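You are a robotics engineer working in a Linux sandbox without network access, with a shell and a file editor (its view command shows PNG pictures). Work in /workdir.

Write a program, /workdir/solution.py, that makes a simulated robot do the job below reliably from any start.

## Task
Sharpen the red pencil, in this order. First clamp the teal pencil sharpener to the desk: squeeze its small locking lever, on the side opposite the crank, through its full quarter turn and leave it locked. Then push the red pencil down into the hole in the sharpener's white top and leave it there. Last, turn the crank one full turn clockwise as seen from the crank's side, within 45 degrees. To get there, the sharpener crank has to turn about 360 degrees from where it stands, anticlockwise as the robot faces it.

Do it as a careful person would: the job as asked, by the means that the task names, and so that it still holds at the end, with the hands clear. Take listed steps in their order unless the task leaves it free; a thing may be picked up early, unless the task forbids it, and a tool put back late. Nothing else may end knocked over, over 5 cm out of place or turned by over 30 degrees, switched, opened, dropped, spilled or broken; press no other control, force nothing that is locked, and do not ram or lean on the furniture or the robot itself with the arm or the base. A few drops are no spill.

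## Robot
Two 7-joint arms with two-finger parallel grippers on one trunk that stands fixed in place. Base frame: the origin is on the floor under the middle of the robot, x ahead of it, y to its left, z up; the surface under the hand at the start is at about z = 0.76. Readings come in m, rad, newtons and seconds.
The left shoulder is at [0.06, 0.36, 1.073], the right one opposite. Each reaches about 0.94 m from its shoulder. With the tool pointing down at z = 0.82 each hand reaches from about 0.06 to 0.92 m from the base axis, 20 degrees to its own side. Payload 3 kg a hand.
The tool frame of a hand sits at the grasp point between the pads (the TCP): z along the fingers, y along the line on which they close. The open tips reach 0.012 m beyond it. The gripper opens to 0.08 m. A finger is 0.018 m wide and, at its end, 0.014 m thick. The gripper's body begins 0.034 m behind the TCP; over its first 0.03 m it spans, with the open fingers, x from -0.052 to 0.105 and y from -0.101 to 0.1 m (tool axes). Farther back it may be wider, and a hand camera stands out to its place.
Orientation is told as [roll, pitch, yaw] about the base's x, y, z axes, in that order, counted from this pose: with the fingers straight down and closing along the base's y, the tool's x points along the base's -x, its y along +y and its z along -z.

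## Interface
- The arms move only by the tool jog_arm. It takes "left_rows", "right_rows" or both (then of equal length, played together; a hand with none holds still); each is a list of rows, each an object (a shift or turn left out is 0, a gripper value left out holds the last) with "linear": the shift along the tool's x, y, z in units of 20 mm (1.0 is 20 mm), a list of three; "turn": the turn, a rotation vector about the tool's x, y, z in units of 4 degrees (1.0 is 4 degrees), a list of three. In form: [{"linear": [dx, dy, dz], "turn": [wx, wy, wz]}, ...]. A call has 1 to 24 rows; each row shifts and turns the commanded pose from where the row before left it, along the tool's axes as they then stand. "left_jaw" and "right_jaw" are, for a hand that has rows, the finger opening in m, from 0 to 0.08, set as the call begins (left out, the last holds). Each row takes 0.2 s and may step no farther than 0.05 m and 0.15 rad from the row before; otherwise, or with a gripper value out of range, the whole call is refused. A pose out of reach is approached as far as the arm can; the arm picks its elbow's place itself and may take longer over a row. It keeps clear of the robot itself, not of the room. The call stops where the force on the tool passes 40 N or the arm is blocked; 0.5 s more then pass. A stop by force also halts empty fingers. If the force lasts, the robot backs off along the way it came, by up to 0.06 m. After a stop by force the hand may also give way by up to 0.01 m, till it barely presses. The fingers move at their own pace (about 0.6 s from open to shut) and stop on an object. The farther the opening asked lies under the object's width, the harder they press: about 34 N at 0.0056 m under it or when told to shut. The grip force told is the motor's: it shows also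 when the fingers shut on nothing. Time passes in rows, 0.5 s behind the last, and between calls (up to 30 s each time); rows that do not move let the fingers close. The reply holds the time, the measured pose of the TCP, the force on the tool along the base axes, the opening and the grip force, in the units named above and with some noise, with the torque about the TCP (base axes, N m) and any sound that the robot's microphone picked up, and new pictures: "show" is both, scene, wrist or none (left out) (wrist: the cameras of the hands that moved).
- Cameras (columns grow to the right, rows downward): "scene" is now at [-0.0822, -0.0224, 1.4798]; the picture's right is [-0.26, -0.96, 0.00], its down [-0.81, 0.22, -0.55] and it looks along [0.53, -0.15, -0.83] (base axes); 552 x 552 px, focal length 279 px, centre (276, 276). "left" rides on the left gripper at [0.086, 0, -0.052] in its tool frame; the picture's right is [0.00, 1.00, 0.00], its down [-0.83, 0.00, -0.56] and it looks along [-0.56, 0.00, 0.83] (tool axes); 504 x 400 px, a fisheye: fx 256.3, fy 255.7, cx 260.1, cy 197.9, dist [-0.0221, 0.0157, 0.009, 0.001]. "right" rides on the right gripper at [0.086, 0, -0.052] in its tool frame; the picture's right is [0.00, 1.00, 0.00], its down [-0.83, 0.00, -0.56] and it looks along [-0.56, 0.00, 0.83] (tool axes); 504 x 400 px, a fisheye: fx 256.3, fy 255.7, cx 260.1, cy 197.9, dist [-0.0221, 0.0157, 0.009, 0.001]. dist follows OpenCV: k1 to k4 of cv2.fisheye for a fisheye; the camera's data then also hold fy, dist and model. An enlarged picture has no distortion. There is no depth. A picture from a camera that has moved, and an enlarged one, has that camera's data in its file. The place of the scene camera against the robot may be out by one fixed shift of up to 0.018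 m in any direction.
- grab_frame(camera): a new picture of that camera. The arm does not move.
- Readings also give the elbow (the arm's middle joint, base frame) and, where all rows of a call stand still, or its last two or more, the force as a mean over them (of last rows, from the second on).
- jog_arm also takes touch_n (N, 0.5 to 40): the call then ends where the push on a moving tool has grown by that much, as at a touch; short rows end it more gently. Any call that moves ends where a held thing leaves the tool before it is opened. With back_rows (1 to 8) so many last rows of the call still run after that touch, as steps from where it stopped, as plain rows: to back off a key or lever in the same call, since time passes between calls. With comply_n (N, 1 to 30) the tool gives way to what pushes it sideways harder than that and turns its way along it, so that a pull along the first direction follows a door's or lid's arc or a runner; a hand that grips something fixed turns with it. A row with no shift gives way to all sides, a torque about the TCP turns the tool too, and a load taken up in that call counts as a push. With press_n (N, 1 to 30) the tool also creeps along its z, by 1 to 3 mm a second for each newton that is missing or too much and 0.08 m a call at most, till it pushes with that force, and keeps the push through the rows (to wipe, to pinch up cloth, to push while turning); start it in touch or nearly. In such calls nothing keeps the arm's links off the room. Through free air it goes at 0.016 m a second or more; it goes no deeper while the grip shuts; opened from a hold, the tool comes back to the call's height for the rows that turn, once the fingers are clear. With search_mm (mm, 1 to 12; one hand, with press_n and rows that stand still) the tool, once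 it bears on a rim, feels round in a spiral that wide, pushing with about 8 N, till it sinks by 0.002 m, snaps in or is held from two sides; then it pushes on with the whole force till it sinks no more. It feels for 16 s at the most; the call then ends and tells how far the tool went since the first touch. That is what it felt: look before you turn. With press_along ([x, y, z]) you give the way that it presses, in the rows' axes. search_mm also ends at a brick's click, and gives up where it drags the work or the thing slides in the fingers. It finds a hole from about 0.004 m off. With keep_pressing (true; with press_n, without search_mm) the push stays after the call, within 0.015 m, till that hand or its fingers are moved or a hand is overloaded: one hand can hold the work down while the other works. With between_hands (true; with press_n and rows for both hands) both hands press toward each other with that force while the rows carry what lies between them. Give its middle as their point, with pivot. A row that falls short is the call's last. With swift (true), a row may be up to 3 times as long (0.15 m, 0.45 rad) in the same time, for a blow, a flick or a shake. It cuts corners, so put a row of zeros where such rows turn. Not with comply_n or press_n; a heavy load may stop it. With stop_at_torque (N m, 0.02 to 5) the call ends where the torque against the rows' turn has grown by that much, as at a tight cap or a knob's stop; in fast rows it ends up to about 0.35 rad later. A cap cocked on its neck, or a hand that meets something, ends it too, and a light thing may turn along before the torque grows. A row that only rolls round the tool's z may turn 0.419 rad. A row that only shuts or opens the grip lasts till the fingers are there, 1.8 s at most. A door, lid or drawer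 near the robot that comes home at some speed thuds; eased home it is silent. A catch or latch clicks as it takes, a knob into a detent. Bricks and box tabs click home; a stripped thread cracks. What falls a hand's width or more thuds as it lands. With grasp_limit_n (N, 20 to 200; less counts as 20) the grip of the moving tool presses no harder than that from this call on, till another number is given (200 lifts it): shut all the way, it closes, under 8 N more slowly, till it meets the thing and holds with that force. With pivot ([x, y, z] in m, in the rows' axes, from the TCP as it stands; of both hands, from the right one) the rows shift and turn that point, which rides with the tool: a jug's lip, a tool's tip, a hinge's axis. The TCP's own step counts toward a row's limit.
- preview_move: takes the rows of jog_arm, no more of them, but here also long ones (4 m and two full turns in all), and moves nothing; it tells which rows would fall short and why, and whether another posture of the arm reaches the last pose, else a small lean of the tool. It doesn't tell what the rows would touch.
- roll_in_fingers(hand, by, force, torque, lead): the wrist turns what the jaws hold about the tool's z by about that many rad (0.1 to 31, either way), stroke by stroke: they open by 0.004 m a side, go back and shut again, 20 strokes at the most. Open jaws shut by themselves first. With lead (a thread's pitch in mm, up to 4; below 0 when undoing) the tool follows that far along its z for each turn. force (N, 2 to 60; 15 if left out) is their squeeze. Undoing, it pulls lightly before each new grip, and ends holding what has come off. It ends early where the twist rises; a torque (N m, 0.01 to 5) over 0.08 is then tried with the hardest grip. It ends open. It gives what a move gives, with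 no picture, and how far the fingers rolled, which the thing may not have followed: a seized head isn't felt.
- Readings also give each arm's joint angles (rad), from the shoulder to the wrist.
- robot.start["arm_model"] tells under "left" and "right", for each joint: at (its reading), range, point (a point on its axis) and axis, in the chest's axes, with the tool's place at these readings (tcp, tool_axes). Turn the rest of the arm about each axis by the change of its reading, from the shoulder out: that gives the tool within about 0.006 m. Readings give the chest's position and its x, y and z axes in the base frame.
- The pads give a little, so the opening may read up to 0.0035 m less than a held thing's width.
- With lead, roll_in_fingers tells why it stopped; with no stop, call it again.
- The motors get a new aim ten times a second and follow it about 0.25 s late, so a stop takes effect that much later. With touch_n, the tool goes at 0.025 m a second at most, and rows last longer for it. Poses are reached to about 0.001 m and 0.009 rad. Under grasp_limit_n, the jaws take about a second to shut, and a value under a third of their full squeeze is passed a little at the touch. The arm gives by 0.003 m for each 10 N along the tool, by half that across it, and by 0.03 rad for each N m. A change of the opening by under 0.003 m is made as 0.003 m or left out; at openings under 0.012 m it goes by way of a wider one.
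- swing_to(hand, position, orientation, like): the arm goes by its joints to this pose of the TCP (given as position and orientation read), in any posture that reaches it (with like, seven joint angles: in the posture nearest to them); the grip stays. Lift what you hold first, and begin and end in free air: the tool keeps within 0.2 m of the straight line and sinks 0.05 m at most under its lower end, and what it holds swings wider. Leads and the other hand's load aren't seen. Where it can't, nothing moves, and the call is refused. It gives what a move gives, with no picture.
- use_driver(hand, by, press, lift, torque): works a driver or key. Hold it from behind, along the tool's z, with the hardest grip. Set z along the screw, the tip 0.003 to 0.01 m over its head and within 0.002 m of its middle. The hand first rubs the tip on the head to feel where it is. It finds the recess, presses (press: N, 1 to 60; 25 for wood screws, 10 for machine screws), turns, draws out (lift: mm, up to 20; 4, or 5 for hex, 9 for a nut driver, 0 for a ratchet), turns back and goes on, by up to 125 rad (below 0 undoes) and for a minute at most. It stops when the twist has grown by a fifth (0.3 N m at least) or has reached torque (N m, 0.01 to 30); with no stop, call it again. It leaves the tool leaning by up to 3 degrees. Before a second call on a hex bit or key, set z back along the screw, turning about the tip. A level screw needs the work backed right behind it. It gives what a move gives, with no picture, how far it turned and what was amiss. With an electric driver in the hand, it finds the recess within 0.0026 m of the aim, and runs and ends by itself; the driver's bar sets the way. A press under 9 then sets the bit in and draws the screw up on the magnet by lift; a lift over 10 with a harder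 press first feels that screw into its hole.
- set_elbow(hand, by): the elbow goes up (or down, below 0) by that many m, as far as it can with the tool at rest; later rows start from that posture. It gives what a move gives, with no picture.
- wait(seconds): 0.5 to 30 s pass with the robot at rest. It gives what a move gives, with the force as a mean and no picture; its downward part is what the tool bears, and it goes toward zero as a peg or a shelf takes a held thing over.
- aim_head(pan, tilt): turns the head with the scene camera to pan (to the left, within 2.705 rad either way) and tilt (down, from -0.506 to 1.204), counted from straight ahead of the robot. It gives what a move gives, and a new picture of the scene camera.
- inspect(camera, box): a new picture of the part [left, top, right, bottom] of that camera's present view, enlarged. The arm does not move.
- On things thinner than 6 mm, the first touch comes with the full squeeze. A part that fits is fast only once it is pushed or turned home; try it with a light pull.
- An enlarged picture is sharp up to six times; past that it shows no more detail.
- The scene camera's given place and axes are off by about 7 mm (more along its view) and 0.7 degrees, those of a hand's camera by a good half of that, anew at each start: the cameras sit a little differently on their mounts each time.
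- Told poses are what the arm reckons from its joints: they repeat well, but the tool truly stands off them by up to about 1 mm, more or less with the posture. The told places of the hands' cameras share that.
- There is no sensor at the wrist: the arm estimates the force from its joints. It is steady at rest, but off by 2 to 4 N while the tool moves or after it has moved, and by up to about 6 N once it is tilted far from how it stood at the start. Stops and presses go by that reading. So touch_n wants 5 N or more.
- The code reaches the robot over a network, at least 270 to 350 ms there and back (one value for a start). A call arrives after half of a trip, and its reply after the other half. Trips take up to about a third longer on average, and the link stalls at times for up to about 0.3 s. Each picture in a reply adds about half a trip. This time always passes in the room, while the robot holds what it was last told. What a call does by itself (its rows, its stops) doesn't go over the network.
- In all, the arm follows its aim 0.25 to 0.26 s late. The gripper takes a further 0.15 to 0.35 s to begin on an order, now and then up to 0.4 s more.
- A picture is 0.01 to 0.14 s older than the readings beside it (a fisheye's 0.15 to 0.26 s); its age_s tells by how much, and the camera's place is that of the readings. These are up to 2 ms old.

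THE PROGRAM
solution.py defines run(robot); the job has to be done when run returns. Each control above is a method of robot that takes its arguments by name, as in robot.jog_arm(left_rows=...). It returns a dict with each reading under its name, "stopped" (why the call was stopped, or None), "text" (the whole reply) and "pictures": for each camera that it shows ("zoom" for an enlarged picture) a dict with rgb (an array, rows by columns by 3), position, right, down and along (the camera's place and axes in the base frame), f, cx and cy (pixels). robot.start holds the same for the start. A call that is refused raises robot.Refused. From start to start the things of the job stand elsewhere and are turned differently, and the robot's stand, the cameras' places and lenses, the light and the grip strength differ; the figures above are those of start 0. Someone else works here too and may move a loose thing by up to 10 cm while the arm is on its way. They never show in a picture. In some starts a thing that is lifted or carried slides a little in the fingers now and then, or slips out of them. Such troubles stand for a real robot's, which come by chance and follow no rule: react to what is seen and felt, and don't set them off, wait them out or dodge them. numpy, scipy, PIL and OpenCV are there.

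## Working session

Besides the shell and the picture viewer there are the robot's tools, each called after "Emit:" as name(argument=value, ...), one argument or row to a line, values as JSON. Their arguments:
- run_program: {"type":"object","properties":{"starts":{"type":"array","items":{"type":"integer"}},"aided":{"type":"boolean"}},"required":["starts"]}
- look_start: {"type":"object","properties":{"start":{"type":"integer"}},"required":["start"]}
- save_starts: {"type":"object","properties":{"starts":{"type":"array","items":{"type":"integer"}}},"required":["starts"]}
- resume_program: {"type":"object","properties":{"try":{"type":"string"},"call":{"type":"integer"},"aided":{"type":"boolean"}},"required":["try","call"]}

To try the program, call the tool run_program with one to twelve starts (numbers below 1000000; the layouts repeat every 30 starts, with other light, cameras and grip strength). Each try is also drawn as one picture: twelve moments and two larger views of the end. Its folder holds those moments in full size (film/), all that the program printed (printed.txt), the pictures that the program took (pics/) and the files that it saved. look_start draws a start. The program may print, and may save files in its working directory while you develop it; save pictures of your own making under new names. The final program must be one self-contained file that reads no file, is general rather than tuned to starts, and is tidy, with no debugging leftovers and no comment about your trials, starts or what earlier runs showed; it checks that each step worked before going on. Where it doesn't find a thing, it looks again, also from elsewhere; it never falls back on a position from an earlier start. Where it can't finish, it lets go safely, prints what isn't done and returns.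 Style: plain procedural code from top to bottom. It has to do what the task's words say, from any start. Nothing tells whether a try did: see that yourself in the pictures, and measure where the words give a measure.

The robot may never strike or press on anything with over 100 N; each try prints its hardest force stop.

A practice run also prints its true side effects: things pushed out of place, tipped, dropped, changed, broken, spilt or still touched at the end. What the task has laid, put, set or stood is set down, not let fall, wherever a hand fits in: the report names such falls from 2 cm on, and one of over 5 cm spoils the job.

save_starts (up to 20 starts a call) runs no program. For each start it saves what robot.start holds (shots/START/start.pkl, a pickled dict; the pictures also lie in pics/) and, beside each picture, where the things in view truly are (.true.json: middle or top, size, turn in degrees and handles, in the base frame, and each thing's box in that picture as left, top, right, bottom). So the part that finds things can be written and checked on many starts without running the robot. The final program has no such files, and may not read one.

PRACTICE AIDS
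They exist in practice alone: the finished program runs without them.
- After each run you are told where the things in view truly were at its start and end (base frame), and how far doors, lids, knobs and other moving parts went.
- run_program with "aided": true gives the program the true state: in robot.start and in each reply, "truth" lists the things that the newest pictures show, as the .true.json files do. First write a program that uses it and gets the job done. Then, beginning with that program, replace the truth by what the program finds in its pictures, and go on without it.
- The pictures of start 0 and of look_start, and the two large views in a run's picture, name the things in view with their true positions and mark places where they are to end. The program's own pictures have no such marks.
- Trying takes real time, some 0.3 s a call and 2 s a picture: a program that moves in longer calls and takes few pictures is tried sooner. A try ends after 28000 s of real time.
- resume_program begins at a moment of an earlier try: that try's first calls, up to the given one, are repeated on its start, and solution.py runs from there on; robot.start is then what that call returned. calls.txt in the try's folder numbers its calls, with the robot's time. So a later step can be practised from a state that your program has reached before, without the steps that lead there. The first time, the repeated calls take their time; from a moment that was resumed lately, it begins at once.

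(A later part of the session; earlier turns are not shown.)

Emit:
run_program(
  starts=[370,371,372,373,374,375,376,377,378,379],
)

```text
start 370: the program ran to its end; ended at 497 s after 216 calls; force stops 0; side effects: none; picture: runs/050_start370/film.png
truly, at the start (base frame, m): suction lever middle [0.683, 0.124, 0.803], turned to 0.0 degrees (shut 0.0, open 90.0); coloured pencil middle [0.483, -0.075, 0.763], turned -25.0 degrees; sharpener hole top [0.683, 0.079, 0.845], turned 0.0 degrees; sharpener crank middle [0.683, 0.027, 0.851], turned to 0.0 degrees (shut 0.0, open 360.0); the mystery of the old mill cover middle [0.512, 0.468, 0.804], turned to -0.0 degrees (shut 0.0, open 178.0); paperback book middle [0.512, 0.468, 0.799], turned -49.0 degrees; hattie and the kite cover middle [0.51, 0.466, 0.794], turned to -0.0 degrees (shut 0.0, open 178.0); paperback book middle [0.51, 0.466, 0.787], turned -49.0 degrees; paperback book middle [0.51, 0.466, 0.778], turned -49.0 degrees; puzzle club cover middle [0.509, 0.465, 0.775], turned to -0.0 degrees (shut 0.0, open 178.0); paperback book middle [0.509, 0.465, 0.772], turned -48.0 degrees; the lilac summer cover middle [0.508, 0.464, 0.769], turned to -0.0 degrees (shut 0.0, open 178.0); paperback book middle [0.507, 0.464, 0.764], turned -49.0 degrees; scribbled card middle [0.65, 0.26, 0.76], its own corners [[0.594, 0.309, 0.76], [0.633, 0.188, 0.76], [0.706, 0.211, 0.76], [0.667, 0.332, 0.76]], 100% lying open; tied bunch of flowers middle [0.376, 0.658, 0.993], turned 0.0 degrees; rubber stamp middle [0.72, -0.27, 0.799], turned -78.0 degrees
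truly, at the end (base frame, m): suction lever middle [0.662, 0.124, 0.782], turned to 90.0 degrees (shut 0.0, open 90.0); coloured pencil middle [0.682, 0.074, 0.919], turned 79.0 degrees; sharpener hole top [0.683, 0.079, 0.845], turned 0.0 degrees; sharpener crank middle [0.683, 0.027, 0.851], turned to 359.3 degrees (shut 0.0, open 360.0); coloured pencil middle [0.43, -0.501, 0.763], turned 90.0 degrees; tied bunch of flowers middle [0.376, 0.658, 0.993], turned 0.0 degrees; the mystery of the old mill cover middle [0.512, 0.468, 0.804], turned to -0.0 degrees (shut 0.0, open 178.0); coloured pencil middle [0.5, -0.451, 0.763], turned 90.0 degrees; paperback book middle [0.512, 0.468, 0.799], turned -49.0 degrees; hattie and the kite cover middle [0.51, 0.466, 0.794], turned to -0.0 degrees (shut 0.0, open 178.0); paperback book middle [0.51, 0.466, 0.787], turned -49.0 degrees; paperback book middle [0.51, 0.466, 0.778], turned -49.0 degrees; puzzle club cover middle [0.509, 0.465, 0.775], turned to -0.0 degrees (shut 0.0, open 178.0); paperback book middle [0.509, 0.465, 0.772], turned -48.0 degrees; the lilac summer cover middle [0.508, 0.464, 0.769], turned to -0.0 degrees (shut 0.0, open 178.0); paperback book middle [0.507, 0.464, 0.764], turned -49.0 degrees
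truly, parts that move: suction lever turns from 0 (shut) to 90 (open) degrees: 0 at the start, 0 to 90 on the way, 90 at the end; sharpener crank turns from 0 (shut) to 360 (open) degrees: 0 at the start, 0 to 359.3 on the way, 359.3 at the end; the mystery of the old mill cover turns from 0 (shut) to 178 (open) degrees: -0 at the start, -0 to -0 on the way, -0 at the end; hattie and the kite cover turns from 0 (shut) to 178 (open) degrees: -0 at the start, -0 to -0 on the way, -0 at the end; puzzle club cover turns from 0 (shut) to 178 (open) degrees: -0 at the start, -0 to -0 on the way, -0 at the end; the lilac summer cover turns from 0 (shut) to 178 (open) degrees: -0 at the start, -0 to -0 on the way, -0 at the end; dial turns from 0 (shut) to 355 (open) degrees: 0 at the start, 0 to 0 on the way, 0 at the end; desk lamp switch slides from 0 (shut) to 2 (open) mm: -0 at the start, -0 to -0 on the way, -0 at the end
Done: the sharpener is clamped, the pencil is in and the crank has made its turn.

start 371: the program ran to its end; ended at 517 s after 227 calls; force stops 0; side effects: none; picture: runs/050_start371/film.png
truly, at the start (base frame, m): suction lever middle [0.63, 0.021, 0.803], turned to 0.0 degrees (shut 0.0, open 90.0); coloured pencil middle [0.343, 0.113, 0.763], turned -28.0 degrees; sharpener hole top [0.618, -0.022, 0.845], turned -15.0 degrees; sharpener crank middle [0.605, -0.072, 0.851], turned to 0.0 degrees (shut 0.0, open 360.0); rubber stamp middle [0.67, -0.22, 0.799], turned -78.0 degrees; pencil sharpener middle [0.618, -0.022, 0.82], turned -15.0 degrees; reading record card middle [0.56, -0.295, 0.76], turned -90.0 degrees; dial middle [0.74, -0.11, 0.808], turned to 0.0 degrees (shut 0.0, open 355.0); scribbled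 card middle [0.6, 0.31, 0.76], its own corners [[0.544, 0.359, 0.76], [0.583, 0.238, 0.76], [0.656, 0.261, 0.76], [0.617, 0.382, 0.76]], 100% lying open; shavings tray middle [0.607, -0.019, 0.789], turned -15.0 degrees; reading timer middle [0.74, -0.11, 0.777], turned -90.0 degrees; ink pad middle [0.734, -0.32, 0.767], turned 0.0 degrees; coloured pencil middle [0.45, -0.401, 0.763], turned 90.0 degrees; notepad middle [0.56, -0.44, 0.764], turned -88.0 degrees; coin middle [0.68, -0.41, 0.761], turned 0.0 degrees
truly, at the end (base frame, m): suction lever middle [0.609, 0.027, 0.782], turned to 90.0 degrees (shut 0.0, open 90.0); coloured pencil middle [0.617, -0.017, 0.919], turned -71.0 degrees; sharpener hole top [0.619, -0.022, 0.845], turned -14.0 degrees; sharpener crank middle [0.605, -0.072, 0.851], turned to 358.2 degrees (shut 0.0, open 360.0); coloured pencil middle [0.38, -0.451, 0.763], turned 90.0 degrees; coloured pencil middle [0.45, -0.401, 0.763], turned 90.0 degrees; the mystery of the old mill cover middle [0.462, 0.518, 0.804], turned to -0.0 degrees (shut 0.0, open 178.0); paperback book middle [0.462, 0.518, 0.799], turned -49.0 degrees; hattie and the kite cover middle [0.46, 0.516, 0.794], turned to -0.0 degrees (shut 0.0, open 178.0); notepad middle [0.56, -0.44, 0.764], turned -88.0 degrees; paperback book middle [0.46, 0.516, 0.787], turned -49.0 degrees; paperback book middle [0.46, 0.516, 0.778], turned -49.0 degrees; felt board eraser middle [0.555, -0.56, 0.776], turned 8.0 degrees; puzzle club cover middle [0.459, 0.515, 0.775], turned to -0.0 degrees (shut 0.0, open 178.0); paperback book middle [0.459, 0.515, 0.772], turned -48.0 degrees; the lilac summer cover middle [0.458, 0.514, 0.769], turned to -0.0 degrees (shut 0.0, open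 178.0)
truly, parts that move: suction lever turns from 0 (shut) to 90 (open) degrees: 0 at the start, 0 to 90 on the way, 90 at the end; sharpener crank turns from 0 (shut) to 360 (open) degrees: 0 at the start, 0 to 358.2 on the way, 358.2 at the end; dial turns from 0 (shut) to 355 (open) degrees: 0 at the start, 0 to 0 on the way, 0 at the end; the mystery of the old mill cover turns from 0 (shut) to 178 (open) degrees: -0 at the start, -0 to -0 on the way, -0 at the end; hattie and the kite cover turns from 0 (shut) to 178 (open) degrees: -0 at the start, -0 to -0 on the way, -0 at the end; puzzle club cover turns from 0 (shut) to 178 (open) degrees: -0 at the start, -0 to -0 on the way, -0 at the end; the lilac summer cover turns from 0 (shut) to 178 (open) degrees: -0 at the start, -0 to -0 on the way, -0 at the end; winding key turns from 0 (shut) to 1440 (open) degrees: -0 at the start, -0 to -0 on the way, -0 at the end
Setback: the pencil is no longer where it was
Done: the sharpener is clamped, the pencil is in and the crank has made its turn.

start 372: the program ran to its end; ended at 622 s after 259 calls; force stops 0; side effects: none; picture: runs/050_start372/film.png
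truly, at the start (base frame, m): suction lever middle [0.626, 0.111, 0.803], turned to 0.0 degrees (shut 0.0, open 90.0); coloured pencil middle [0.418, -0.258, 0.763], turned -29.0 degrees; sharpener hole top [0.59, 0.085, 0.845], turned -54.0 degrees; sharpener crank middle [0.548, 0.054, 0.851], turned to 0.0 degrees (shut 0.0, open 360.0); the mystery of the old mill cover middle [0.462, 0.468, 0.804], turned to -0.0 degrees (shut 0.0, open 178.0); paperback book middle [0.462, 0.468, 0.799], turned -49.0 degrees; hattie and the kite cover middle [0.46, 0.466, 0.794], turned to -0.0 degrees (shut 0.0, open 178.0); paperback book middle [0.46, 0.466, 0.787], turned -49.0 degrees; paperback book middle [0.46, 0.466, 0.778], turned -49.0 degrees; scribbled card middle [0.6, 0.26, 0.76], its own corners [[0.544, 0.309, 0.76], [0.583, 0.188, 0.76], [0.656, 0.211, 0.76], [0.617, 0.332, 0.76]], 100% lying open; puzzle club cover middle [0.459, 0.465, 0.775], turned to -0.0 degrees (shut 0.0, open 178.0); paperback book middle [0.459, 0.465, 0.772], turned -48.0 degrees; the lilac summer cover middle [0.458, 0.464, 0.769], turned to -0.0 degrees (shut 0.0, open 178.0); tied bunch of flowers middle [0.326, 0.658, 0.993], turned 0.0 degrees; paperback book middle [0.457, 0.464, 0.764], turned -49.0 degrees; dial middle [0.74, -0.16, 0.808], turned to 0.0 degrees (shut 0.0, open 355.0)
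truly, at the end (base frame, m): suction lever middle [0.614, 0.128, 0.782], turned to 90.0 degrees (shut 0.0, open 90.0); coloured pencil middle [0.591, 0.084, 0.919], turned 60.0 degrees; sharpener hole top [0.59, 0.085, 0.845], turned -53.0 degrees; sharpener crank middle [0.546, 0.056, 0.85], turned to 350.9 degrees (shut 0.0, open 360.0); the mystery of the old mill cover middle [0.462, 0.468, 0.804], turned to -0.0 degrees (shut 0.0, open 178.0); coloured pencil middle [0.45, -0.451, 0.763], turned 90.0 degrees; paperback book middle [0.462, 0.468, 0.799], turned -49.0 degrees; coloured pencil middle [0.38, -0.501, 0.763], turned 90.0 degrees; hattie and the kite cover middle [0.46, 0.466, 0.794], turned to -0.0 degrees (shut 0.0, open 178.0); tied bunch of flowers middle [0.326, 0.658, 0.993], turned 0.0 degrees; paperback book middle [0.46, 0.466, 0.787], turned -49.0 degrees; paperback book middle [0.46, 0.466, 0.778], turned -49.0 degrees; puzzle club cover middle [0.459, 0.465, 0.775], turned to -0.0 degrees (shut 0.0, open 178.0); paperback book middle [0.459, 0.465, 0.772], turned -48.0 degrees; the lilac summer cover middle [0.458, 0.464, 0.769], turned to -0.0 degrees (shut 0.0, open 178.0); paperback book middle [0.457, 0.464, 0.764], turned -49.0 degrees
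truly, parts that move: suction lever turns from 0 (shut) to 90 (open) degrees: 0 at the start, 0 to 90 on the way, 90 at the end; sharpener crank turns from 0 (shut) to 360 (open) degrees: 0 at the start, 0 to 351 on the way, 350.9 at the end; the mystery of the old mill cover turns from 0 (shut) to 178 (open) degrees: -0 at the start, -0 to -0 on the way, -0 at the end; hattie and the kite cover turns from 0 (shut) to 178 (open) degrees: -0 at the start, -0 to -0 on the way, -0 at the end; puzzle club cover turns from 0 (shut) to 178 (open) degrees: -0 at the start, -0 to -0 on the way, -0 at the end; the lilac summer cover turns from 0 (shut) to 178 (open) degrees: -0 at the start, -0 to -0 on the way, -0 at the end; dial turns from 0 (shut) to 355 (open) degrees: 0 at the start, 0 to 0 on the way, 0 at the end; winding key turns from 0 (shut) to 1440 (open) degrees: -0 at the start, -0 to -0 on the way, -0 at the end
Setback: the left arm was stopped on its way: stopped in row 20 (left hand): the held thing left the tool; the commanded pose is now the measured one
Setback: the right arm was stopped on its way: stopped in row 4 (right hand): the held thing left the tool; the commanded pose is now the measured one
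Done: the sharpener is clamped, the pencil is in and the crank has made its turn.

start 373: the program ran to its end; ended at 553 s after 240 calls; force stops 0; side effects: none; picture: runs/050_start373/film.png
truly, at the start (base frame, m): suction lever middle [0.648, -0.025, 0.803], turned to 0.0 degrees (shut 0.0, open 90.0); coloured pencil middle [0.426, -0.163, 0.763], turned 82.0 degrees; sharpener hole top [0.603, -0.021, 0.845], turned -95.0 degrees; sharpener crank middle [0.551, -0.016, 0.851], turned to 0.0 degrees (shut 0.0, open 360.0); rubber stamp middle [0.67, -0.32, 0.799], turned -78.0 degrees; scribbled card middle [0.6, 0.21, 0.76], its own corners [[0.544, 0.259, 0.76], [0.583, 0.138, 0.76], [0.656, 0.161, 0.76], [0.617, 0.282, 0.76]], 100% lying open; dial middle [0.74, -0.21, 0.808], turned to 0.0 degrees (shut 0.0, open 355.0); pencil sharpener middle [0.603, -0.021, 0.82], turned -95.0 degrees; shavings tray middle [0.604, -0.01, 0.789], turned -95.0 degrees; reading timer middle [0.74, -0.21, 0.777], turned -90.0 degrees; reading record card middle [0.56, -0.395, 0.76], turned -90.0 degrees; ink pad middle [0.734, -0.42, 0.767], turned 0.0 degrees; desk lamp middle [0.865, -0.025, 0.988], turned -20.0 degrees; the mystery of the old mill cover middle [0.462, 0.418, 0.804], turned to -0.0 degrees (shut 0.0, open 178.0); paperback book middle [0.462, 0.418, 0.799], turned -49.0 degrees; hattie and the kite cover middle [0.46, 0.416, 0.794], turned to -0.0 degrees (shut 0.0, open 178.0)
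truly, at the end (base frame, m): suction lever middle [0.626, 0.004, 0.782], turned to 90.0 degrees (shut 0.0, open 90.0); coloured pencil middle [0.577, 0.007, 0.919], turned -3.0 degrees; sharpener hole top [0.577, 0.007, 0.845], turned -119.0 degrees; sharpener crank middle [0.533, 0.035, 0.85], turned to 351.2 degrees (shut 0.0, open 360.0); tied bunch of flowers middle [0.326, 0.608, 0.993], turned 0.0 degrees; the mystery of the old mill cover middle [0.462, 0.418, 0.804], turned to -0.0 degrees (shut 0.0, open 178.0); paperback book middle [0.462, 0.418, 0.799], turned -49.0 degrees; hattie and the kite cover middle [0.46, 0.416, 0.794], turned to -0.0 degrees (shut 0.0, open 178.0); paperback book middle [0.46, 0.416, 0.787], turned -49.0 degrees; paperback book middle [0.46, 0.416, 0.778], turned -49.0 degrees; puzzle club cover middle [0.459, 0.415, 0.775], turned to -0.0 degrees (shut 0.0, open 178.0); paperback book middle [0.459, 0.415, 0.772], turned -48.0 degrees; coloured pencil middle [0.45, -0.501, 0.763], turned 90.0 degrees; the lilac summer cover middle [0.458, 0.414, 0.769], turned to -0.0 degrees (shut 0.0, open 178.0); paperback book middle [0.457, 0.414, 0.764], turned -49.0 degrees; coloured pencil middle [0.38, -0.551, 0.763], turned 90.0 degrees
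truly, parts that move: suction lever turns from 0 (shut) to 90 (open) degrees: 0 at the start, 0 to 90 on the way, 90 at the end; sharpener crank turns from 0 (shut) to 360 (open) degrees: 0 at the start, -0.7 to 351.4 on the way, 351.2 at the end; dial turns from 0 (shut) to 355 (open) degrees: 0 at the start, 0 to 0 on the way, 0 at the end; the mystery of the old mill cover turns from 0 (shut) to 178 (open) degrees: -0 at the start, -0 to -0 on the way, -0 at the end; hattie and the kite cover turns from 0 (shut) to 178 (open) degrees: -0 at the start, -0 to -0 on the way, -0 at the end; puzzle club cover turns from 0 (shut) to 178 (open) degrees: -0 at the start, -0 to -0 on the way, -0 at the end; the lilac summer cover turns from 0 (shut) to 178 (open) degrees: -0 at the start, -0 to -0 on the way, -0 at the end; desk lamp switch slides from 0 (shut) to 2 (open) mm: -0 at the start, -0 to -0 on the way, -0 at the end
Done: the sharpener is clamped, the pencil is in and the crank has made its turn.

start 374: the program ran to its end; ended at 535 s after 235 calls; force stops 0; side effects: none; picture: runs/050_start374/film.png
truly, at the start (base frame, m): suction lever middle [0.668, 0.003, 0.803], turned to 0.0 degrees (shut 0.0, open 90.0); coloured pencil middle [0.288, -0.11, 0.763], turned -114.0 degrees; sharpener hole top [0.625, 0.016, 0.845], turned -107.0 degrees; sharpener crank middle [0.575, 0.031, 0.851], turned to 0.0 degrees (shut 0.0, open 360.0); scribbled card middle [0.6, 0.26, 0.76], its own corners [[0.544, 0.309, 0.76], [0.583, 0.188, 0.76], [0.656, 0.211, 0.76], [0.617, 0.332, 0.76]], 100% lying open; rubber stamp middle [0.67, -0.27, 0.799], turned -78.0 degrees; reading record card middle [0.56, -0.345, 0.76], turned -90.0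 degrees; pencil sharpener middle [0.625, 0.016, 0.82], turned -107.0 degrees; the mystery of the old mill cover middle [0.462, 0.468, 0.804], turned to -0.0 degrees (shut 0.0, open 178.0); paperback book middle [0.462, 0.468, 0.799], turned -49.0 degrees; dial middle [0.74, -0.16, 0.808], turned to 0.0 degrees (shut 0.0, open 355.0); hattie and the kite cover middle [0.46, 0.466, 0.794], turned to -0.0 degrees (shut 0.0, open 178.0); paperback book middle [0.46, 0.466, 0.787], turned -49.0 degrees; shavings tray middle [0.628, 0.027, 0.789], turned -107.0 degrees; paperback book middle [0.46, 0.466, 0.778], turned -49.0 degrees; puzzle club cover middle [0.459, 0.465, 0.775], turned to -0.0 degrees (shut 0.0, open 178.0)
truly, at the end (base frame, m): suction lever middle [0.634, 0.003, 0.782], turned to 90.0 degrees (shut 0.0, open 90.0); coloured pencil middle [0.583, 0.021, 0.918], turned -45.0 degrees; sharpener hole top [0.587, 0.017, 0.845], turned -131.0 degrees; sharpener crank middle [0.55, 0.054, 0.85], turned to 350.2 degrees (shut 0.0, open 360.0); the mystery of the old mill cover middle [0.462, 0.468, 0.804], turned to -0.0 degrees (shut 0.0, open 178.0); coloured pencil middle [0.45, -0.451, 0.763], turned 90.0 degrees; paperback book middle [0.462, 0.468, 0.799], turned -49.0 degrees; coloured pencil middle [0.38, -0.501, 0.763], turned 90.0 degrees; hattie and the kite cover middle [0.46, 0.466, 0.794], turned to -0.0 degrees (shut 0.0, open 178.0); tied bunch of flowers middle [0.326, 0.658, 0.993], turned 0.0 degrees; paperback book middle [0.46, 0.466, 0.787], turned -49.0 degrees; paperback book middle [0.46, 0.466, 0.778], turned -49.0 degrees; puzzle club cover middle [0.459, 0.465, 0.775], turned to -0.0 degrees (shut 0.0, open 178.0); paperback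 book middle [0.459, 0.465, 0.772], turned -48.0 degrees; the lilac summer cover middle [0.458, 0.464, 0.769], turned to -0.0 degrees (shut 0.0, open 178.0); paperback book middle [0.457, 0.464, 0.764], turned -49.0 degrees
truly, parts that move: suction lever turns from 0 (shut) to 90 (open) degrees: 0 at the start, 0 to 90 on the way, 90 at the end; sharpener crank turns from 0 (shut) to 360 (open) degrees: 0 at the start, 0 to 350.3 on the way, 350.2 at the end; the mystery of the old mill cover turns from 0 (shut) to 178 (open) degrees: -0 at the start, -0 to -0 on the way, -0 at the end; dial turns from 0 (shut) to 355 (open) degrees: 0 at the start, 0 to 0 on the way, 0 at the end; hattie and the kite cover turns from 0 (shut) to 178 (open) degrees: -0 at the start, -0 to -0 on the way, -0 at the end; puzzle club cover turns from 0 (shut) to 178 (open) degrees: -0 at the start, -0 to -0 on the way, -0 at the end; the lilac summer cover turns from 0 (shut) to 178 (open) degrees: -0 at the start, -0 to -0 on the way, -0 at the end; winding key turns from 0 (shut) to 1440 (open) degrees: -0 at the start, -0 to -0 on the way, -0 at the end
Done: the sharpener is clamped, the pencil is in and the crank has made its turn.

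start 375: the program ran to its end; ended at 542 s after 232 calls; force stops 0; side effects: none; picture: runs/050_start375/film.png
truly, at the start (base frame, m): suction lever middle [0.564, 0.142, 0.803], turned to 0.0 degrees (shut 0.0, open 90.0); coloured pencil middle [0.328, -0.231, 0.763], turned -167.0 degrees; sharpener hole top [0.606, 0.126, 0.845], turned 70.0 degrees; sharpener crank middle [0.655, 0.108, 0.851], turned to 0.0 degrees (shut 0.0, open 360.0); rubber stamp middle [0.67, -0.22, 0.799], turned -78.0 degrees; dial middle [0.74, -0.11, 0.808], turned to 0.0 degrees (shut 0.0, open 355.0); reading record card middle [0.56, -0.295, 0.76], turned -90.0 degrees; pencil sharpener middle [0.606, 0.126, 0.82], turned 70.0 degrees; reading timer middle [0.74, -0.11, 0.777], turned -90.0 degrees; ink pad middle [0.734, -0.32, 0.767], turned 0.0 degrees; shavings tray middle [0.602, 0.116, 0.789], turned 70.0 degrees; coin middle [0.68, -0.41, 0.761], turned 0.0 degrees; notepad middle [0.56, -0.44, 0.764], turned -88.0 degrees; ink pad lid middle [0.81, -0.32, 0.772], turned to 180.0 degrees (shut 0.0, open 180.0); scribbled card middle [0.6, 0.31, 0.76], its own corners [[0.544, 0.359, 0.76], [0.583, 0.238, 0.76], [0.656, 0.261, 0.76], [0.617, 0.382, 0.76]], 100% lying open; coloured pencil middle [0.45, -0.401, 0.763], turned 90.0 degrees
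truly, at the end (base frame, m): suction lever middle [0.557, 0.121, 0.782], turned to 90.0 degrees (shut 0.0, open 90.0); coloured pencil middle [0.603, 0.121, 0.919], turned 61.0 degrees; sharpener hole top [0.606, 0.125, 0.845], turned 70.0 degrees; sharpener crank middle [0.654, 0.105, 0.85], turned to 352.6 degrees (shut 0.0, open 360.0); coloured pencil middle [0.38, -0.451, 0.763], turned 90.0 degrees; coloured pencil middle [0.45, -0.401, 0.763], turned 90.0 degrees; the mystery of the old mill cover middle [0.462, 0.518, 0.804], turned to -0.0 degrees (shut 0.0, open 178.0); paperback book middle [0.462, 0.518, 0.799], turned -49.0 degrees; hattie and the kite cover middle [0.46, 0.516, 0.794], turned to -0.0 degrees (shut 0.0, open 178.0); paperback book middle [0.46, 0.516, 0.787], turned -49.0 degrees; notepad middle [0.56, -0.44, 0.764], turned -88.0 degrees; paperback book middle [0.46, 0.516, 0.778], turned -49.0 degrees; paperback book middle [0.459, 0.515, 0.772], turned -48.0 degrees; felt board eraser middle [0.555, -0.56, 0.776], turned 8.0 degrees; the lilac summer cover middle [0.458, 0.514, 0.769], turned to -0.0 degrees (shut 0.0, open 178.0); paperback book middle [0.457, 0.514, 0.764], turned -49.0 degrees
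truly, parts that move: suction lever turns from 0 (shut) to 90 (open) degrees: 0 at the start, 0 to 90 on the way, 90 at the end; sharpener crank turns from 0 (shut) to 360 (open) degrees: 0 at the start, -2.5 to 352.7 on the way, 352.6 at the end; dial turns from 0 (shut) to 355 (open) degrees: 0 at the start, 0 to 0 on the way, 0 at the end; ink pad lid turns from 0 (shut) to 180 (open) degrees: 180 at the start, 180 to 180 on the way, 180 at the end; the mystery of the old mill cover turns from 0 (shut) to 178 (open) degrees: -0 at the start, -0 to -0 on the way, -0 at the end; hattie and the kite cover turns from 0 (shut) to 178 (open) degrees: -0 at the start, -0 to -0 on the way, -0 at the end; puzzle club cover turns from 0 (shut) to 178 (open) degrees: -0 at the start, -0 to -0 on the way, -0 at the end; the lilac summer cover turns from 0 (shut) to 178 (open) degrees: -0 at the start, -0 to -0 on the way, -0 at the end
Setback: the pencil is no longer where it was
Done: the sharpener is clamped, the pencil is in and the crank has made its turn.

start 376: the program ran to its end; ended at 469 s after 209 calls; force stops 0; side effects: none; picture: runs/050_start376/film.png
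truly, at the start (base frame, m): suction lever middle [0.606, -0.05, 0.803], turned to 0.0 degrees (shut 0.0, open 90.0); coloured pencil middle [0.328, -0.098, 0.763], turned 119.0 degrees; sharpener hole top [0.596, -0.006, 0.845], turned -167.0 degrees; sharpener crank middle [0.584, 0.045, 0.851], turned to 0.0 degrees (shut 0.0, open 360.0); scribbled card middle [0.6, 0.21, 0.76], its own corners [[0.544, 0.259, 0.76], [0.583, 0.138, 0.76], [0.656, 0.161, 0.76], [0.617, 0.282, 0.76]], 100% lying open; dial middle [0.74, -0.21, 0.808], turned to 0.0 degrees (shut 0.0, open 355.0); rubber stamp middle [0.67, -0.32, 0.799], turned -78.0 degrees; pencil sharpener middle [0.596, -0.006, 0.82], turned -167.0 degrees; the mystery of the old mill cover middle [0.462, 0.418, 0.804], turned to -0.0 degrees (shut 0.0, open 178.0); paperback book middle [0.462, 0.418, 0.799], turned -49.0 degrees; hattie and the kite cover middle [0.46, 0.416, 0.794], turned to -0.0 degrees (shut 0.0, open 178.0); house drawing middle [0.77, 0.39, 0.76], its own corners [[0.696, 0.495, 0.76], [0.696, 0.285, 0.76], [0.844, 0.285, 0.761], [0.844, 0.495, 0.76]], 100% lying open; paperback book middle [0.46, 0.416, 0.787], turned -49.0 degrees; reading timer middle [0.74, -0.21, 0.777], turned -90.0 degrees; shavings tray middle [0.607, -0.004, 0.789], turned -167.0 degrees; desk lamp middle [0.865, -0.025, 0.988], turned -20.0 degrees
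truly, at the end (base frame, m): suction lever middle [0.627, -0.045, 0.782], turned to 90.0 degrees (shut 0.0, open 90.0); coloured pencil middle [0.596, -0.005, 0.919], turned -48.0 degrees; sharpener hole top [0.596, -0.006, 0.845], turned -167.0 degrees; sharpener crank middle [0.587, 0.046, 0.85], turned to 351.4 degrees (shut 0.0, open 360.0); tied bunch of flowers middle [0.326, 0.608, 0.993], turned 0.0 degrees; the mystery of the old mill cover middle [0.462, 0.418, 0.804], turned to -0.0 degrees (shut 0.0, open 178.0); paperback book middle [0.462, 0.418, 0.799], turned -49.0 degrees; hattie and the kite cover middle [0.46, 0.416, 0.794], turned to -0.0 degrees (shut 0.0, open 178.0); paperback book middle [0.46, 0.416, 0.787], turned -49.0 degrees; paperback book middle [0.46, 0.416, 0.778], turned -49.0 degrees; puzzle club cover middle [0.459, 0.415, 0.775], turned to -0.0 degrees (shut 0.0, open 178.0); paperback book middle [0.459, 0.415, 0.772], turned -48.0 degrees; the lilac summer cover middle [0.458, 0.414, 0.769], turned to -0.0 degrees (shut 0.0, open 178.0); coloured pencil middle [0.45, -0.501, 0.763], turned 90.0 degrees; paperback book middle [0.457, 0.414, 0.764], turned -49.0 degrees; coloured pencil middle [0.38, -0.551, 0.763], turned 90.0 degrees
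truly, parts that move: suction lever turns from 0 (shut) to 90 (open) degrees: 0 at the start, 0 to 90 on the way, 90 at the end; sharpener crank turns from 0 (shut) to 360 (open) degrees: 0 at the start, -1.3 to 351.6 on the way, 351.4 at the end; dial turns from 0 (shut) to 355 (open) degrees: 0 at the start, 0 to 0 on the way, 0 at the end; the mystery of the old mill cover turns from 0 (shut) to 178 (open) degrees: -0 at the start, -0 to -0 on the way, -0 at the end; hattie and the kite cover turns from 0 (shut) to 178 (open) degrees: -0 at the start, -0 to -0 on the way, -0 at the end; puzzle club cover turns from 0 (shut) to 178 (open) degrees: -0 at the start, -0 to -0 on the way, -0 at the end; the lilac summer cover turns from 0 (shut) to 178 (open) degrees: -0 at the start, -0 to -0 on the way, -0 at the end; the secret orchard cover turns from 0 (shut) to 178 (open) degrees: -0 at the start, -0 to -0 on the way, -0 at the end
Done: the sharpener is clamped, the pencil is in and the crank has made its turn.

start 377: the program ran to its end; ended at 474 s after 210 calls; force stops 0; side effects: none; picture: runs/050_start377/film.png
truly, at the start (base frame, m): suction lever middle [0.655, 0.057, 0.803], turned to 0.0 degrees (shut 0.0, open 90.0); coloured pencil middle [0.304, 0.076, 0.763], turned -128.0 degrees; sharpener hole top [0.61, 0.052, 0.845], turned -83.0 degrees; sharpener crank middle [0.558, 0.046, 0.851], turned to 0.0 degrees (shut 0.0, open 360.0); pencil sharpener middle [0.61, 0.052, 0.82], turned -83.0 degrees; the mystery of the old mill cover middle [0.462, 0.468, 0.804], turned to -0.0 degrees (shut 0.0, open 178.0); paperback book middle [0.462, 0.468, 0.799], turned -49.0 degrees; scribbled card middle [0.6, 0.26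, 0.76], its own corners [[0.544, 0.309, 0.76], [0.583, 0.188, 0.76], [0.656, 0.211, 0.76], [0.617, 0.332, 0.76]], 100% lying open; hattie and the kite cover middle [0.46, 0.466, 0.794], turned to -0.0 degrees (shut 0.0, open 178.0); dial middle [0.74, -0.16, 0.808], turned to 0.0 degrees (shut 0.0, open 355.0); paperback book middle [0.46, 0.466, 0.787], turned -49.0 degrees; shavings tray middle [0.609, 0.063, 0.789], turned -83.0 degrees; paperback book middle [0.46, 0.466, 0.778], turned -49.0 degrees; puzzle club cover middle [0.459, 0.465, 0.775], turned to -0.0 degrees (shut 0.0, open 178.0); rubber stamp middle [0.67, -0.27, 0.799], turned -78.0 degrees; paperback book middle [0.459, 0.465, 0.772], turned -48.0 degrees
truly, at the end (base frame, m): suction lever middle [0.652, 0.078, 0.782], turned to 90.0 degrees (shut 0.0, open 90.0); coloured pencil middle [0.605, 0.052, 0.919], turned -6.0 degrees; sharpener hole top [0.61, 0.052, 0.845], turned -83.0 degrees; sharpener crank middle [0.558, 0.049, 0.85], turned to 349.2 degrees (shut 0.0, open 360.0); the mystery of the old mill cover middle [0.462, 0.468, 0.804], turned to -0.0 degrees (shut 0.0, open 178.0); coloured pencil middle [0.45, -0.451, 0.763], turned 90.0 degrees; coloured pencil middle [0.38, -0.501, 0.763], turned 90.0 degrees; paperback book middle [0.462, 0.468, 0.799], turned -49.0 degrees; hattie and the kite cover middle [0.46, 0.466, 0.794], turned to -0.0 degrees (shut 0.0, open 178.0); tied bunch of flowers middle [0.326, 0.658, 0.993], turned 0.0 degrees; paperback book middle [0.46, 0.466, 0.787], turned -49.0 degrees; paperback book middle [0.46, 0.466, 0.778], turned -49.0 degrees; puzzle club cover middle [0.459, 0.465, 0.775], turned to -0.0 degrees (shut 0.0, open 178.0); paperback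 book middle [0.459, 0.465, 0.772], turned -48.0 degrees; the lilac summer cover middle [0.458, 0.464, 0.769], turned to -0.0 degrees (shut 0.0, open 178.0); paperback book middle [0.457, 0.464, 0.764], turned -49.0 degrees
truly, parts that move: suction lever turns from 0 (shut) to 90 (open) degrees: 0 at the start, 0 to 90 on the way, 90 at the end; sharpener crank turns from 0 (shut) to 360 (open) degrees: 0 at the start, 0 to 349.3 on the way, 349.2 at the end; the mystery of the old mill cover turns from 0 (shut) to 178 (open) degrees: -0 at the start, -0 to -0 on the way, -0 at the end; hattie and the kite cover turns from 0 (shut) to 178 (open) degrees: -0 at the start, -0 to -0 on the way, -0 at the end; dial turns from 0 (shut) to 355 (open) degrees: 0 at the start, 0 to 0 on the way, 0 at the end; puzzle club cover turns from 0 (shut) to 178 (open) degrees: -0 at the start, -0 to -0 on the way, -0 at the end; the lilac summer cover turns from 0 (shut) to 178 (open) degrees: -0 at the start, -0 to -0 on the way, -0 at the end; winding key turns from 0 (shut) to 1440 (open) degrees: -0 at the start, -0 to -0 on the way, -0 at the end
Done: the sharpener is clamped, the pencil is in and the crank has made its turn.

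start 378: the program ran to its end; ended at 460 s after 209 calls; force stops 0; side effects: none; picture: runs/050_start378/film.png
truly, at the start (base frame, m): suction lever middle [0.621, 0.036, 0.803], turned to 0.0 degrees (shut 0.0, open 90.0); coloured pencil middle [0.298, -0.109, 0.763], turned -109.0 degrees; sharpener hole top [0.639, -0.005, 0.845], turned 23.0 degrees; sharpener crank middle [0.66, -0.053, 0.851], turned to 0.0 degrees (shut 0.0, open 360.0); scribbled card middle [0.6, 0.21, 0.76], its own corners [[0.544, 0.259, 0.76], [0.583, 0.138, 0.76], [0.656, 0.161, 0.76], [0.617, 0.282, 0.76]], 100% lying open; the mystery of the old mill cover middle [0.462, 0.418, 0.804], turned to -0.0 degrees (shut 0.0, open 178.0); paperback book middle [0.462, 0.418, 0.799], turned -49.0 degrees; hattie and the kite cover middle [0.46, 0.416, 0.794], turned to -0.0 degrees (shut 0.0, open 178.0); paperback book middle [0.46, 0.416, 0.787], turned -49.0 degrees; paperback book middle [0.46, 0.416, 0.778], turned -49.0 degrees; puzzle club cover middle [0.459, 0.415, 0.775], turned to -0.0 degrees (shut 0.0, open 178.0); paperback book middle [0.459, 0.415, 0.772], turned -48.0 degrees; the lilac summer cover middle [0.458, 0.414, 0.769], turned to -0.0 degrees (shut 0.0, open 178.0); house drawing middle [0.77, 0.39, 0.76], its own corners [[0.696, 0.495, 0.76], [0.696, 0.285, 0.76], [0.844, 0.285, 0.761], [0.844, 0.495, 0.76]], 100% lying open; paperback book middle [0.457, 0.414, 0.764], turned -49.0 degrees; pencil sharpener middle [0.639, -0.005, 0.82], turned 23.0 degrees
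truly, at the end (base frame, m): suction lever middle [0.602, 0.028, 0.782], turned to 90.0 degrees (shut 0.0, open 90.0); coloured pencil middle [0.639, -0.01, 0.919], turned 85.0 degrees; sharpener hole top [0.639, -0.005, 0.845], turned 24.0 degrees; sharpener crank middle [0.66, -0.053, 0.851], turned to 359.8 degrees (shut 0.0, open 360.0); tied bunch of flowers middle [0.326, 0.608, 0.993], turned 0.0 degrees; the mystery of the old mill cover middle [0.462, 0.418, 0.804], turned to -0.0 degrees (shut 0.0, open 178.0); paperback book middle [0.462, 0.418, 0.799], turned -49.0 degrees; hattie and the kite cover middle [0.46, 0.416, 0.794], turned to -0.0 degrees (shut 0.0, open 178.0); paperback book middle [0.46, 0.416, 0.787], turned -49.0 degrees; paperback book middle [0.46, 0.416, 0.778], turned -49.0 degrees; puzzle club cover middle [0.459, 0.415, 0.775], turned to -0.0 degrees (shut 0.0, open 178.0); paperback book middle [0.459, 0.415, 0.772], turned -48.0 degrees; coloured pencil middle [0.45, -0.501, 0.763], turned 90.0 degrees; the lilac summer cover middle [0.458, 0.414, 0.769], turned to -0.0 degrees (shut 0.0, open 178.0); paperback book middle [0.457, 0.414, 0.764], turned -49.0 degrees; coloured pencil middle [0.38, -0.551, 0.763], turned 90.0 degrees
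truly, parts that move: suction lever turns from 0 (shut) to 90 (open) degrees: 0 at the start, 0 to 90 on the way, 90 at the end; sharpener crank turns from 0 (shut) to 360 (open) degrees: 0 at the start, 0 to 359.8 on the way, 359.8 at the end; the mystery of the old mill cover turns from 0 (shut) to 178 (open) degrees: -0 at the start, -0 to -0 on the way, -0 at the end; hattie and the kite cover turns from 0 (shut) to 178 (open) degrees: -0 at the start, -0 to -0 on the way, -0 at the end; puzzle club cover turns from 0 (shut) to 178 (open) degrees: -0 at the start, -0 to -0 on the way, -0 at the end; the lilac summer cover turns from 0 (shut) to 178 (open) degrees: -0 at the start, -0 to -0 on the way, -0 at the end; dial turns from 0 (shut) to 355 (open) degrees: 0 at the start, 0 to 0 on the way, 0 at the end; desk lamp switch slides from 0 (shut) to 2 (open) mm: -0 at the start, -0 to -0 on the way, -0 at the end
Done: the sharpener is clamped, the pencil is in and the crank has made its turn.

start 379: the program ran to its end; ended at 474 s after 208 calls; force stops 0; side effects: none; picture: runs/050_start379/film.png
truly, at the start (base frame, m): suction lever middle [0.595, 0.18, 0.803], turned to 0.0 degrees (shut 0.0, open 90.0); coloured pencil middle [0.326, -0.134, 0.763], turned -145.0 degrees; sharpener hole top [0.636, 0.163, 0.845], turned 68.0 degrees; sharpener crank middle [0.684, 0.143, 0.851], turned to 0.0 degrees (shut 0.0, open 360.0); pencil sharpener middle [0.636, 0.163, 0.82], turned 68.0 degrees; scribbled card middle [0.6, 0.31, 0.76], its own corners [[0.544, 0.359, 0.76], [0.583, 0.238, 0.76], [0.656, 0.261, 0.76], [0.617, 0.382, 0.76]], 100% lying open; shavings tray middle [0.632, 0.153, 0.789], turned 68.0 degrees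; dial middle [0.74, -0.11, 0.808], turned to 0.0 degrees (shut 0.0, open 355.0); the mystery of the old mill cover middle [0.462, 0.518, 0.804], turned to -0.0 degrees (shut 0.0, open 178.0); paperback book middle [0.462, 0.518, 0.799], turned -49.0 degrees; hattie and the kite cover middle [0.46, 0.516, 0.794], turned to -0.0 degrees (shut 0.0, open 178.0); rubber stamp middle [0.67, -0.22, 0.799], turned -78.0 degrees; paperback book middle [0.46, 0.516, 0.787], turned -49.0 degrees; reading timer middle [0.74, -0.11, 0.777], turned -90.0 degrees; paperback book middle [0.46, 0.516, 0.778], turned -49.0 degrees; puzzle club cover middle [0.459, 0.515, 0.775], turned to -0.0 degrees (shut 0.0, open 178.0)
truly, at the end (base frame, m): suction lever middle [0.586, 0.16, 0.782], turned to 90.0 degrees (shut 0.0, open 90.0); coloured pencil middle [0.64, 0.163, 0.919], turned -178.0 degrees; sharpener hole top [0.636, 0.163, 0.845], turned 68.0 degrees; sharpener crank middle [0.684, 0.143, 0.851], turned to 358.4 degrees (shut 0.0, open 360.0); coloured pencil middle [0.38, -0.451, 0.763], turned 90.0 degrees; coloured pencil middle [0.45, -0.401, 0.763], turned 90.0 degrees; the mystery of the old mill cover middle [0.462, 0.518, 0.804], turned to -0.0 degrees (shut 0.0, open 178.0); paperback book middle [0.462, 0.518, 0.799], turned -49.0 degrees; hattie and the kite cover middle [0.46, 0.516, 0.794], turned to -0.0 degrees (shut 0.0, open 178.0); paperback book middle [0.46, 0.516, 0.787], turned -49.0 degrees; notepad middle [0.56, -0.44, 0.764], turned -88.0 degrees; paperback book middle [0.46, 0.516, 0.778], turned -49.0 degrees; felt board eraser middle [0.555, -0.56, 0.776], turned 8.0 degrees; paperback book middle [0.459, 0.515, 0.772], turned -48.0 degrees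; the lilac summer cover middle [0.458, 0.514, 0.769], turned to -0.0 degrees (shut 0.0, open 178.0); paperback book middle [0.457, 0.514, 0.764], turned -49.0 degrees
truly, parts that move: suction lever turns from 0 (shut) to 90 (open) degrees: 0 at the start, 0 to 90 on the way, 90 at the end; sharpener crank turns from 0 (shut) to 360 (open) degrees: 0 at the start, 0 to 358.5 on the way, 358.4 at the end; dial turns from 0 (shut) to 355 (open) degrees: 0 at the start, 0 to 0 on the way, 0 at the end; the mystery of the old mill cover turns from 0 (shut) to 178 (open) degrees: -0 at the start, -0 to -0 on the way, -0 at the end; hattie and the kite cover turns from 0 (shut) to 178 (open) degrees: -0 at the start, -0 to -0 on the way, -0 at the end; puzzle club cover turns from 0 (shut) to 178 (open) degrees: -0 at the start, -0 to -0 on the way, -0 at the end; the lilac summer cover turns from 0 (shut) to 178 (open) degrees: -0 at the start, -0 to -0 on the way, -0 at the end; winding key turns from 0 (shut) to 1440 (open) degrees: -0 at the start, -0 to -0 on the way, -0 at the end
Done: the sharpener is clamped, the pencil is in and the crank has made its turn.
```

View /workdir/runs/050_start372/film.png

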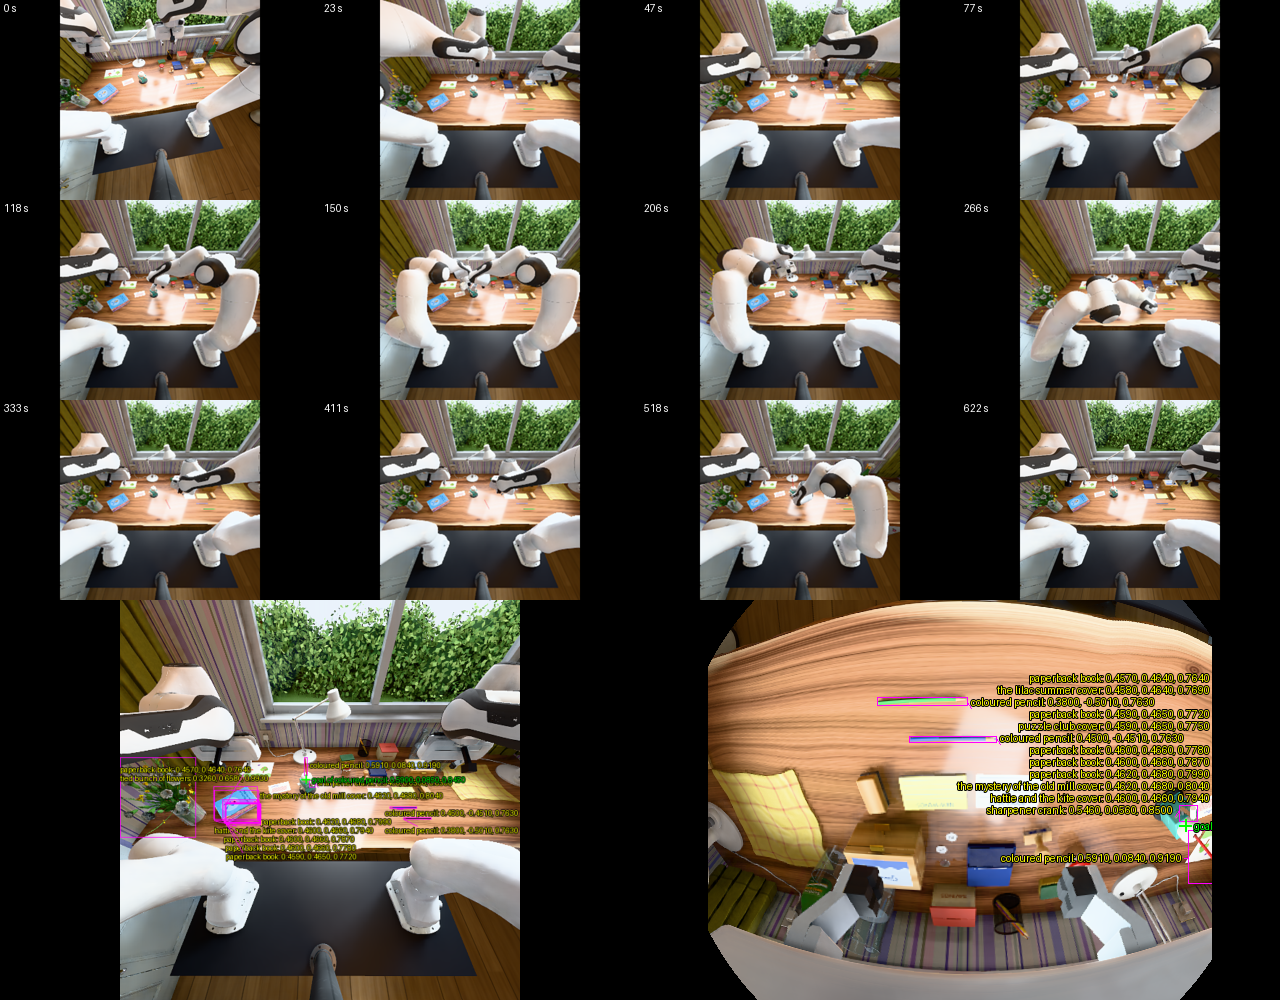

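```bash
cd /workdir && cat runs/050_start372/printed.txt; grep -n "left the tool" runs/050_start372/calls.txt | cut -c1-300; ls runs/050_start372
```

```text
Setback: the left arm was stopped on its way: stopped in row 20 (left hand): the held thing left the tool; the commanded pose is now the measured one
Setback: the right arm was stopped on its way: stopped in row 4 (right hand): the held thing left the tool; the commanded pose is now the measured one
Done: the sharpener is clamped, the pencil is in and the crank has made its turn.
calls.txt
film
film.png
pics
printed.txt
solution.py
```

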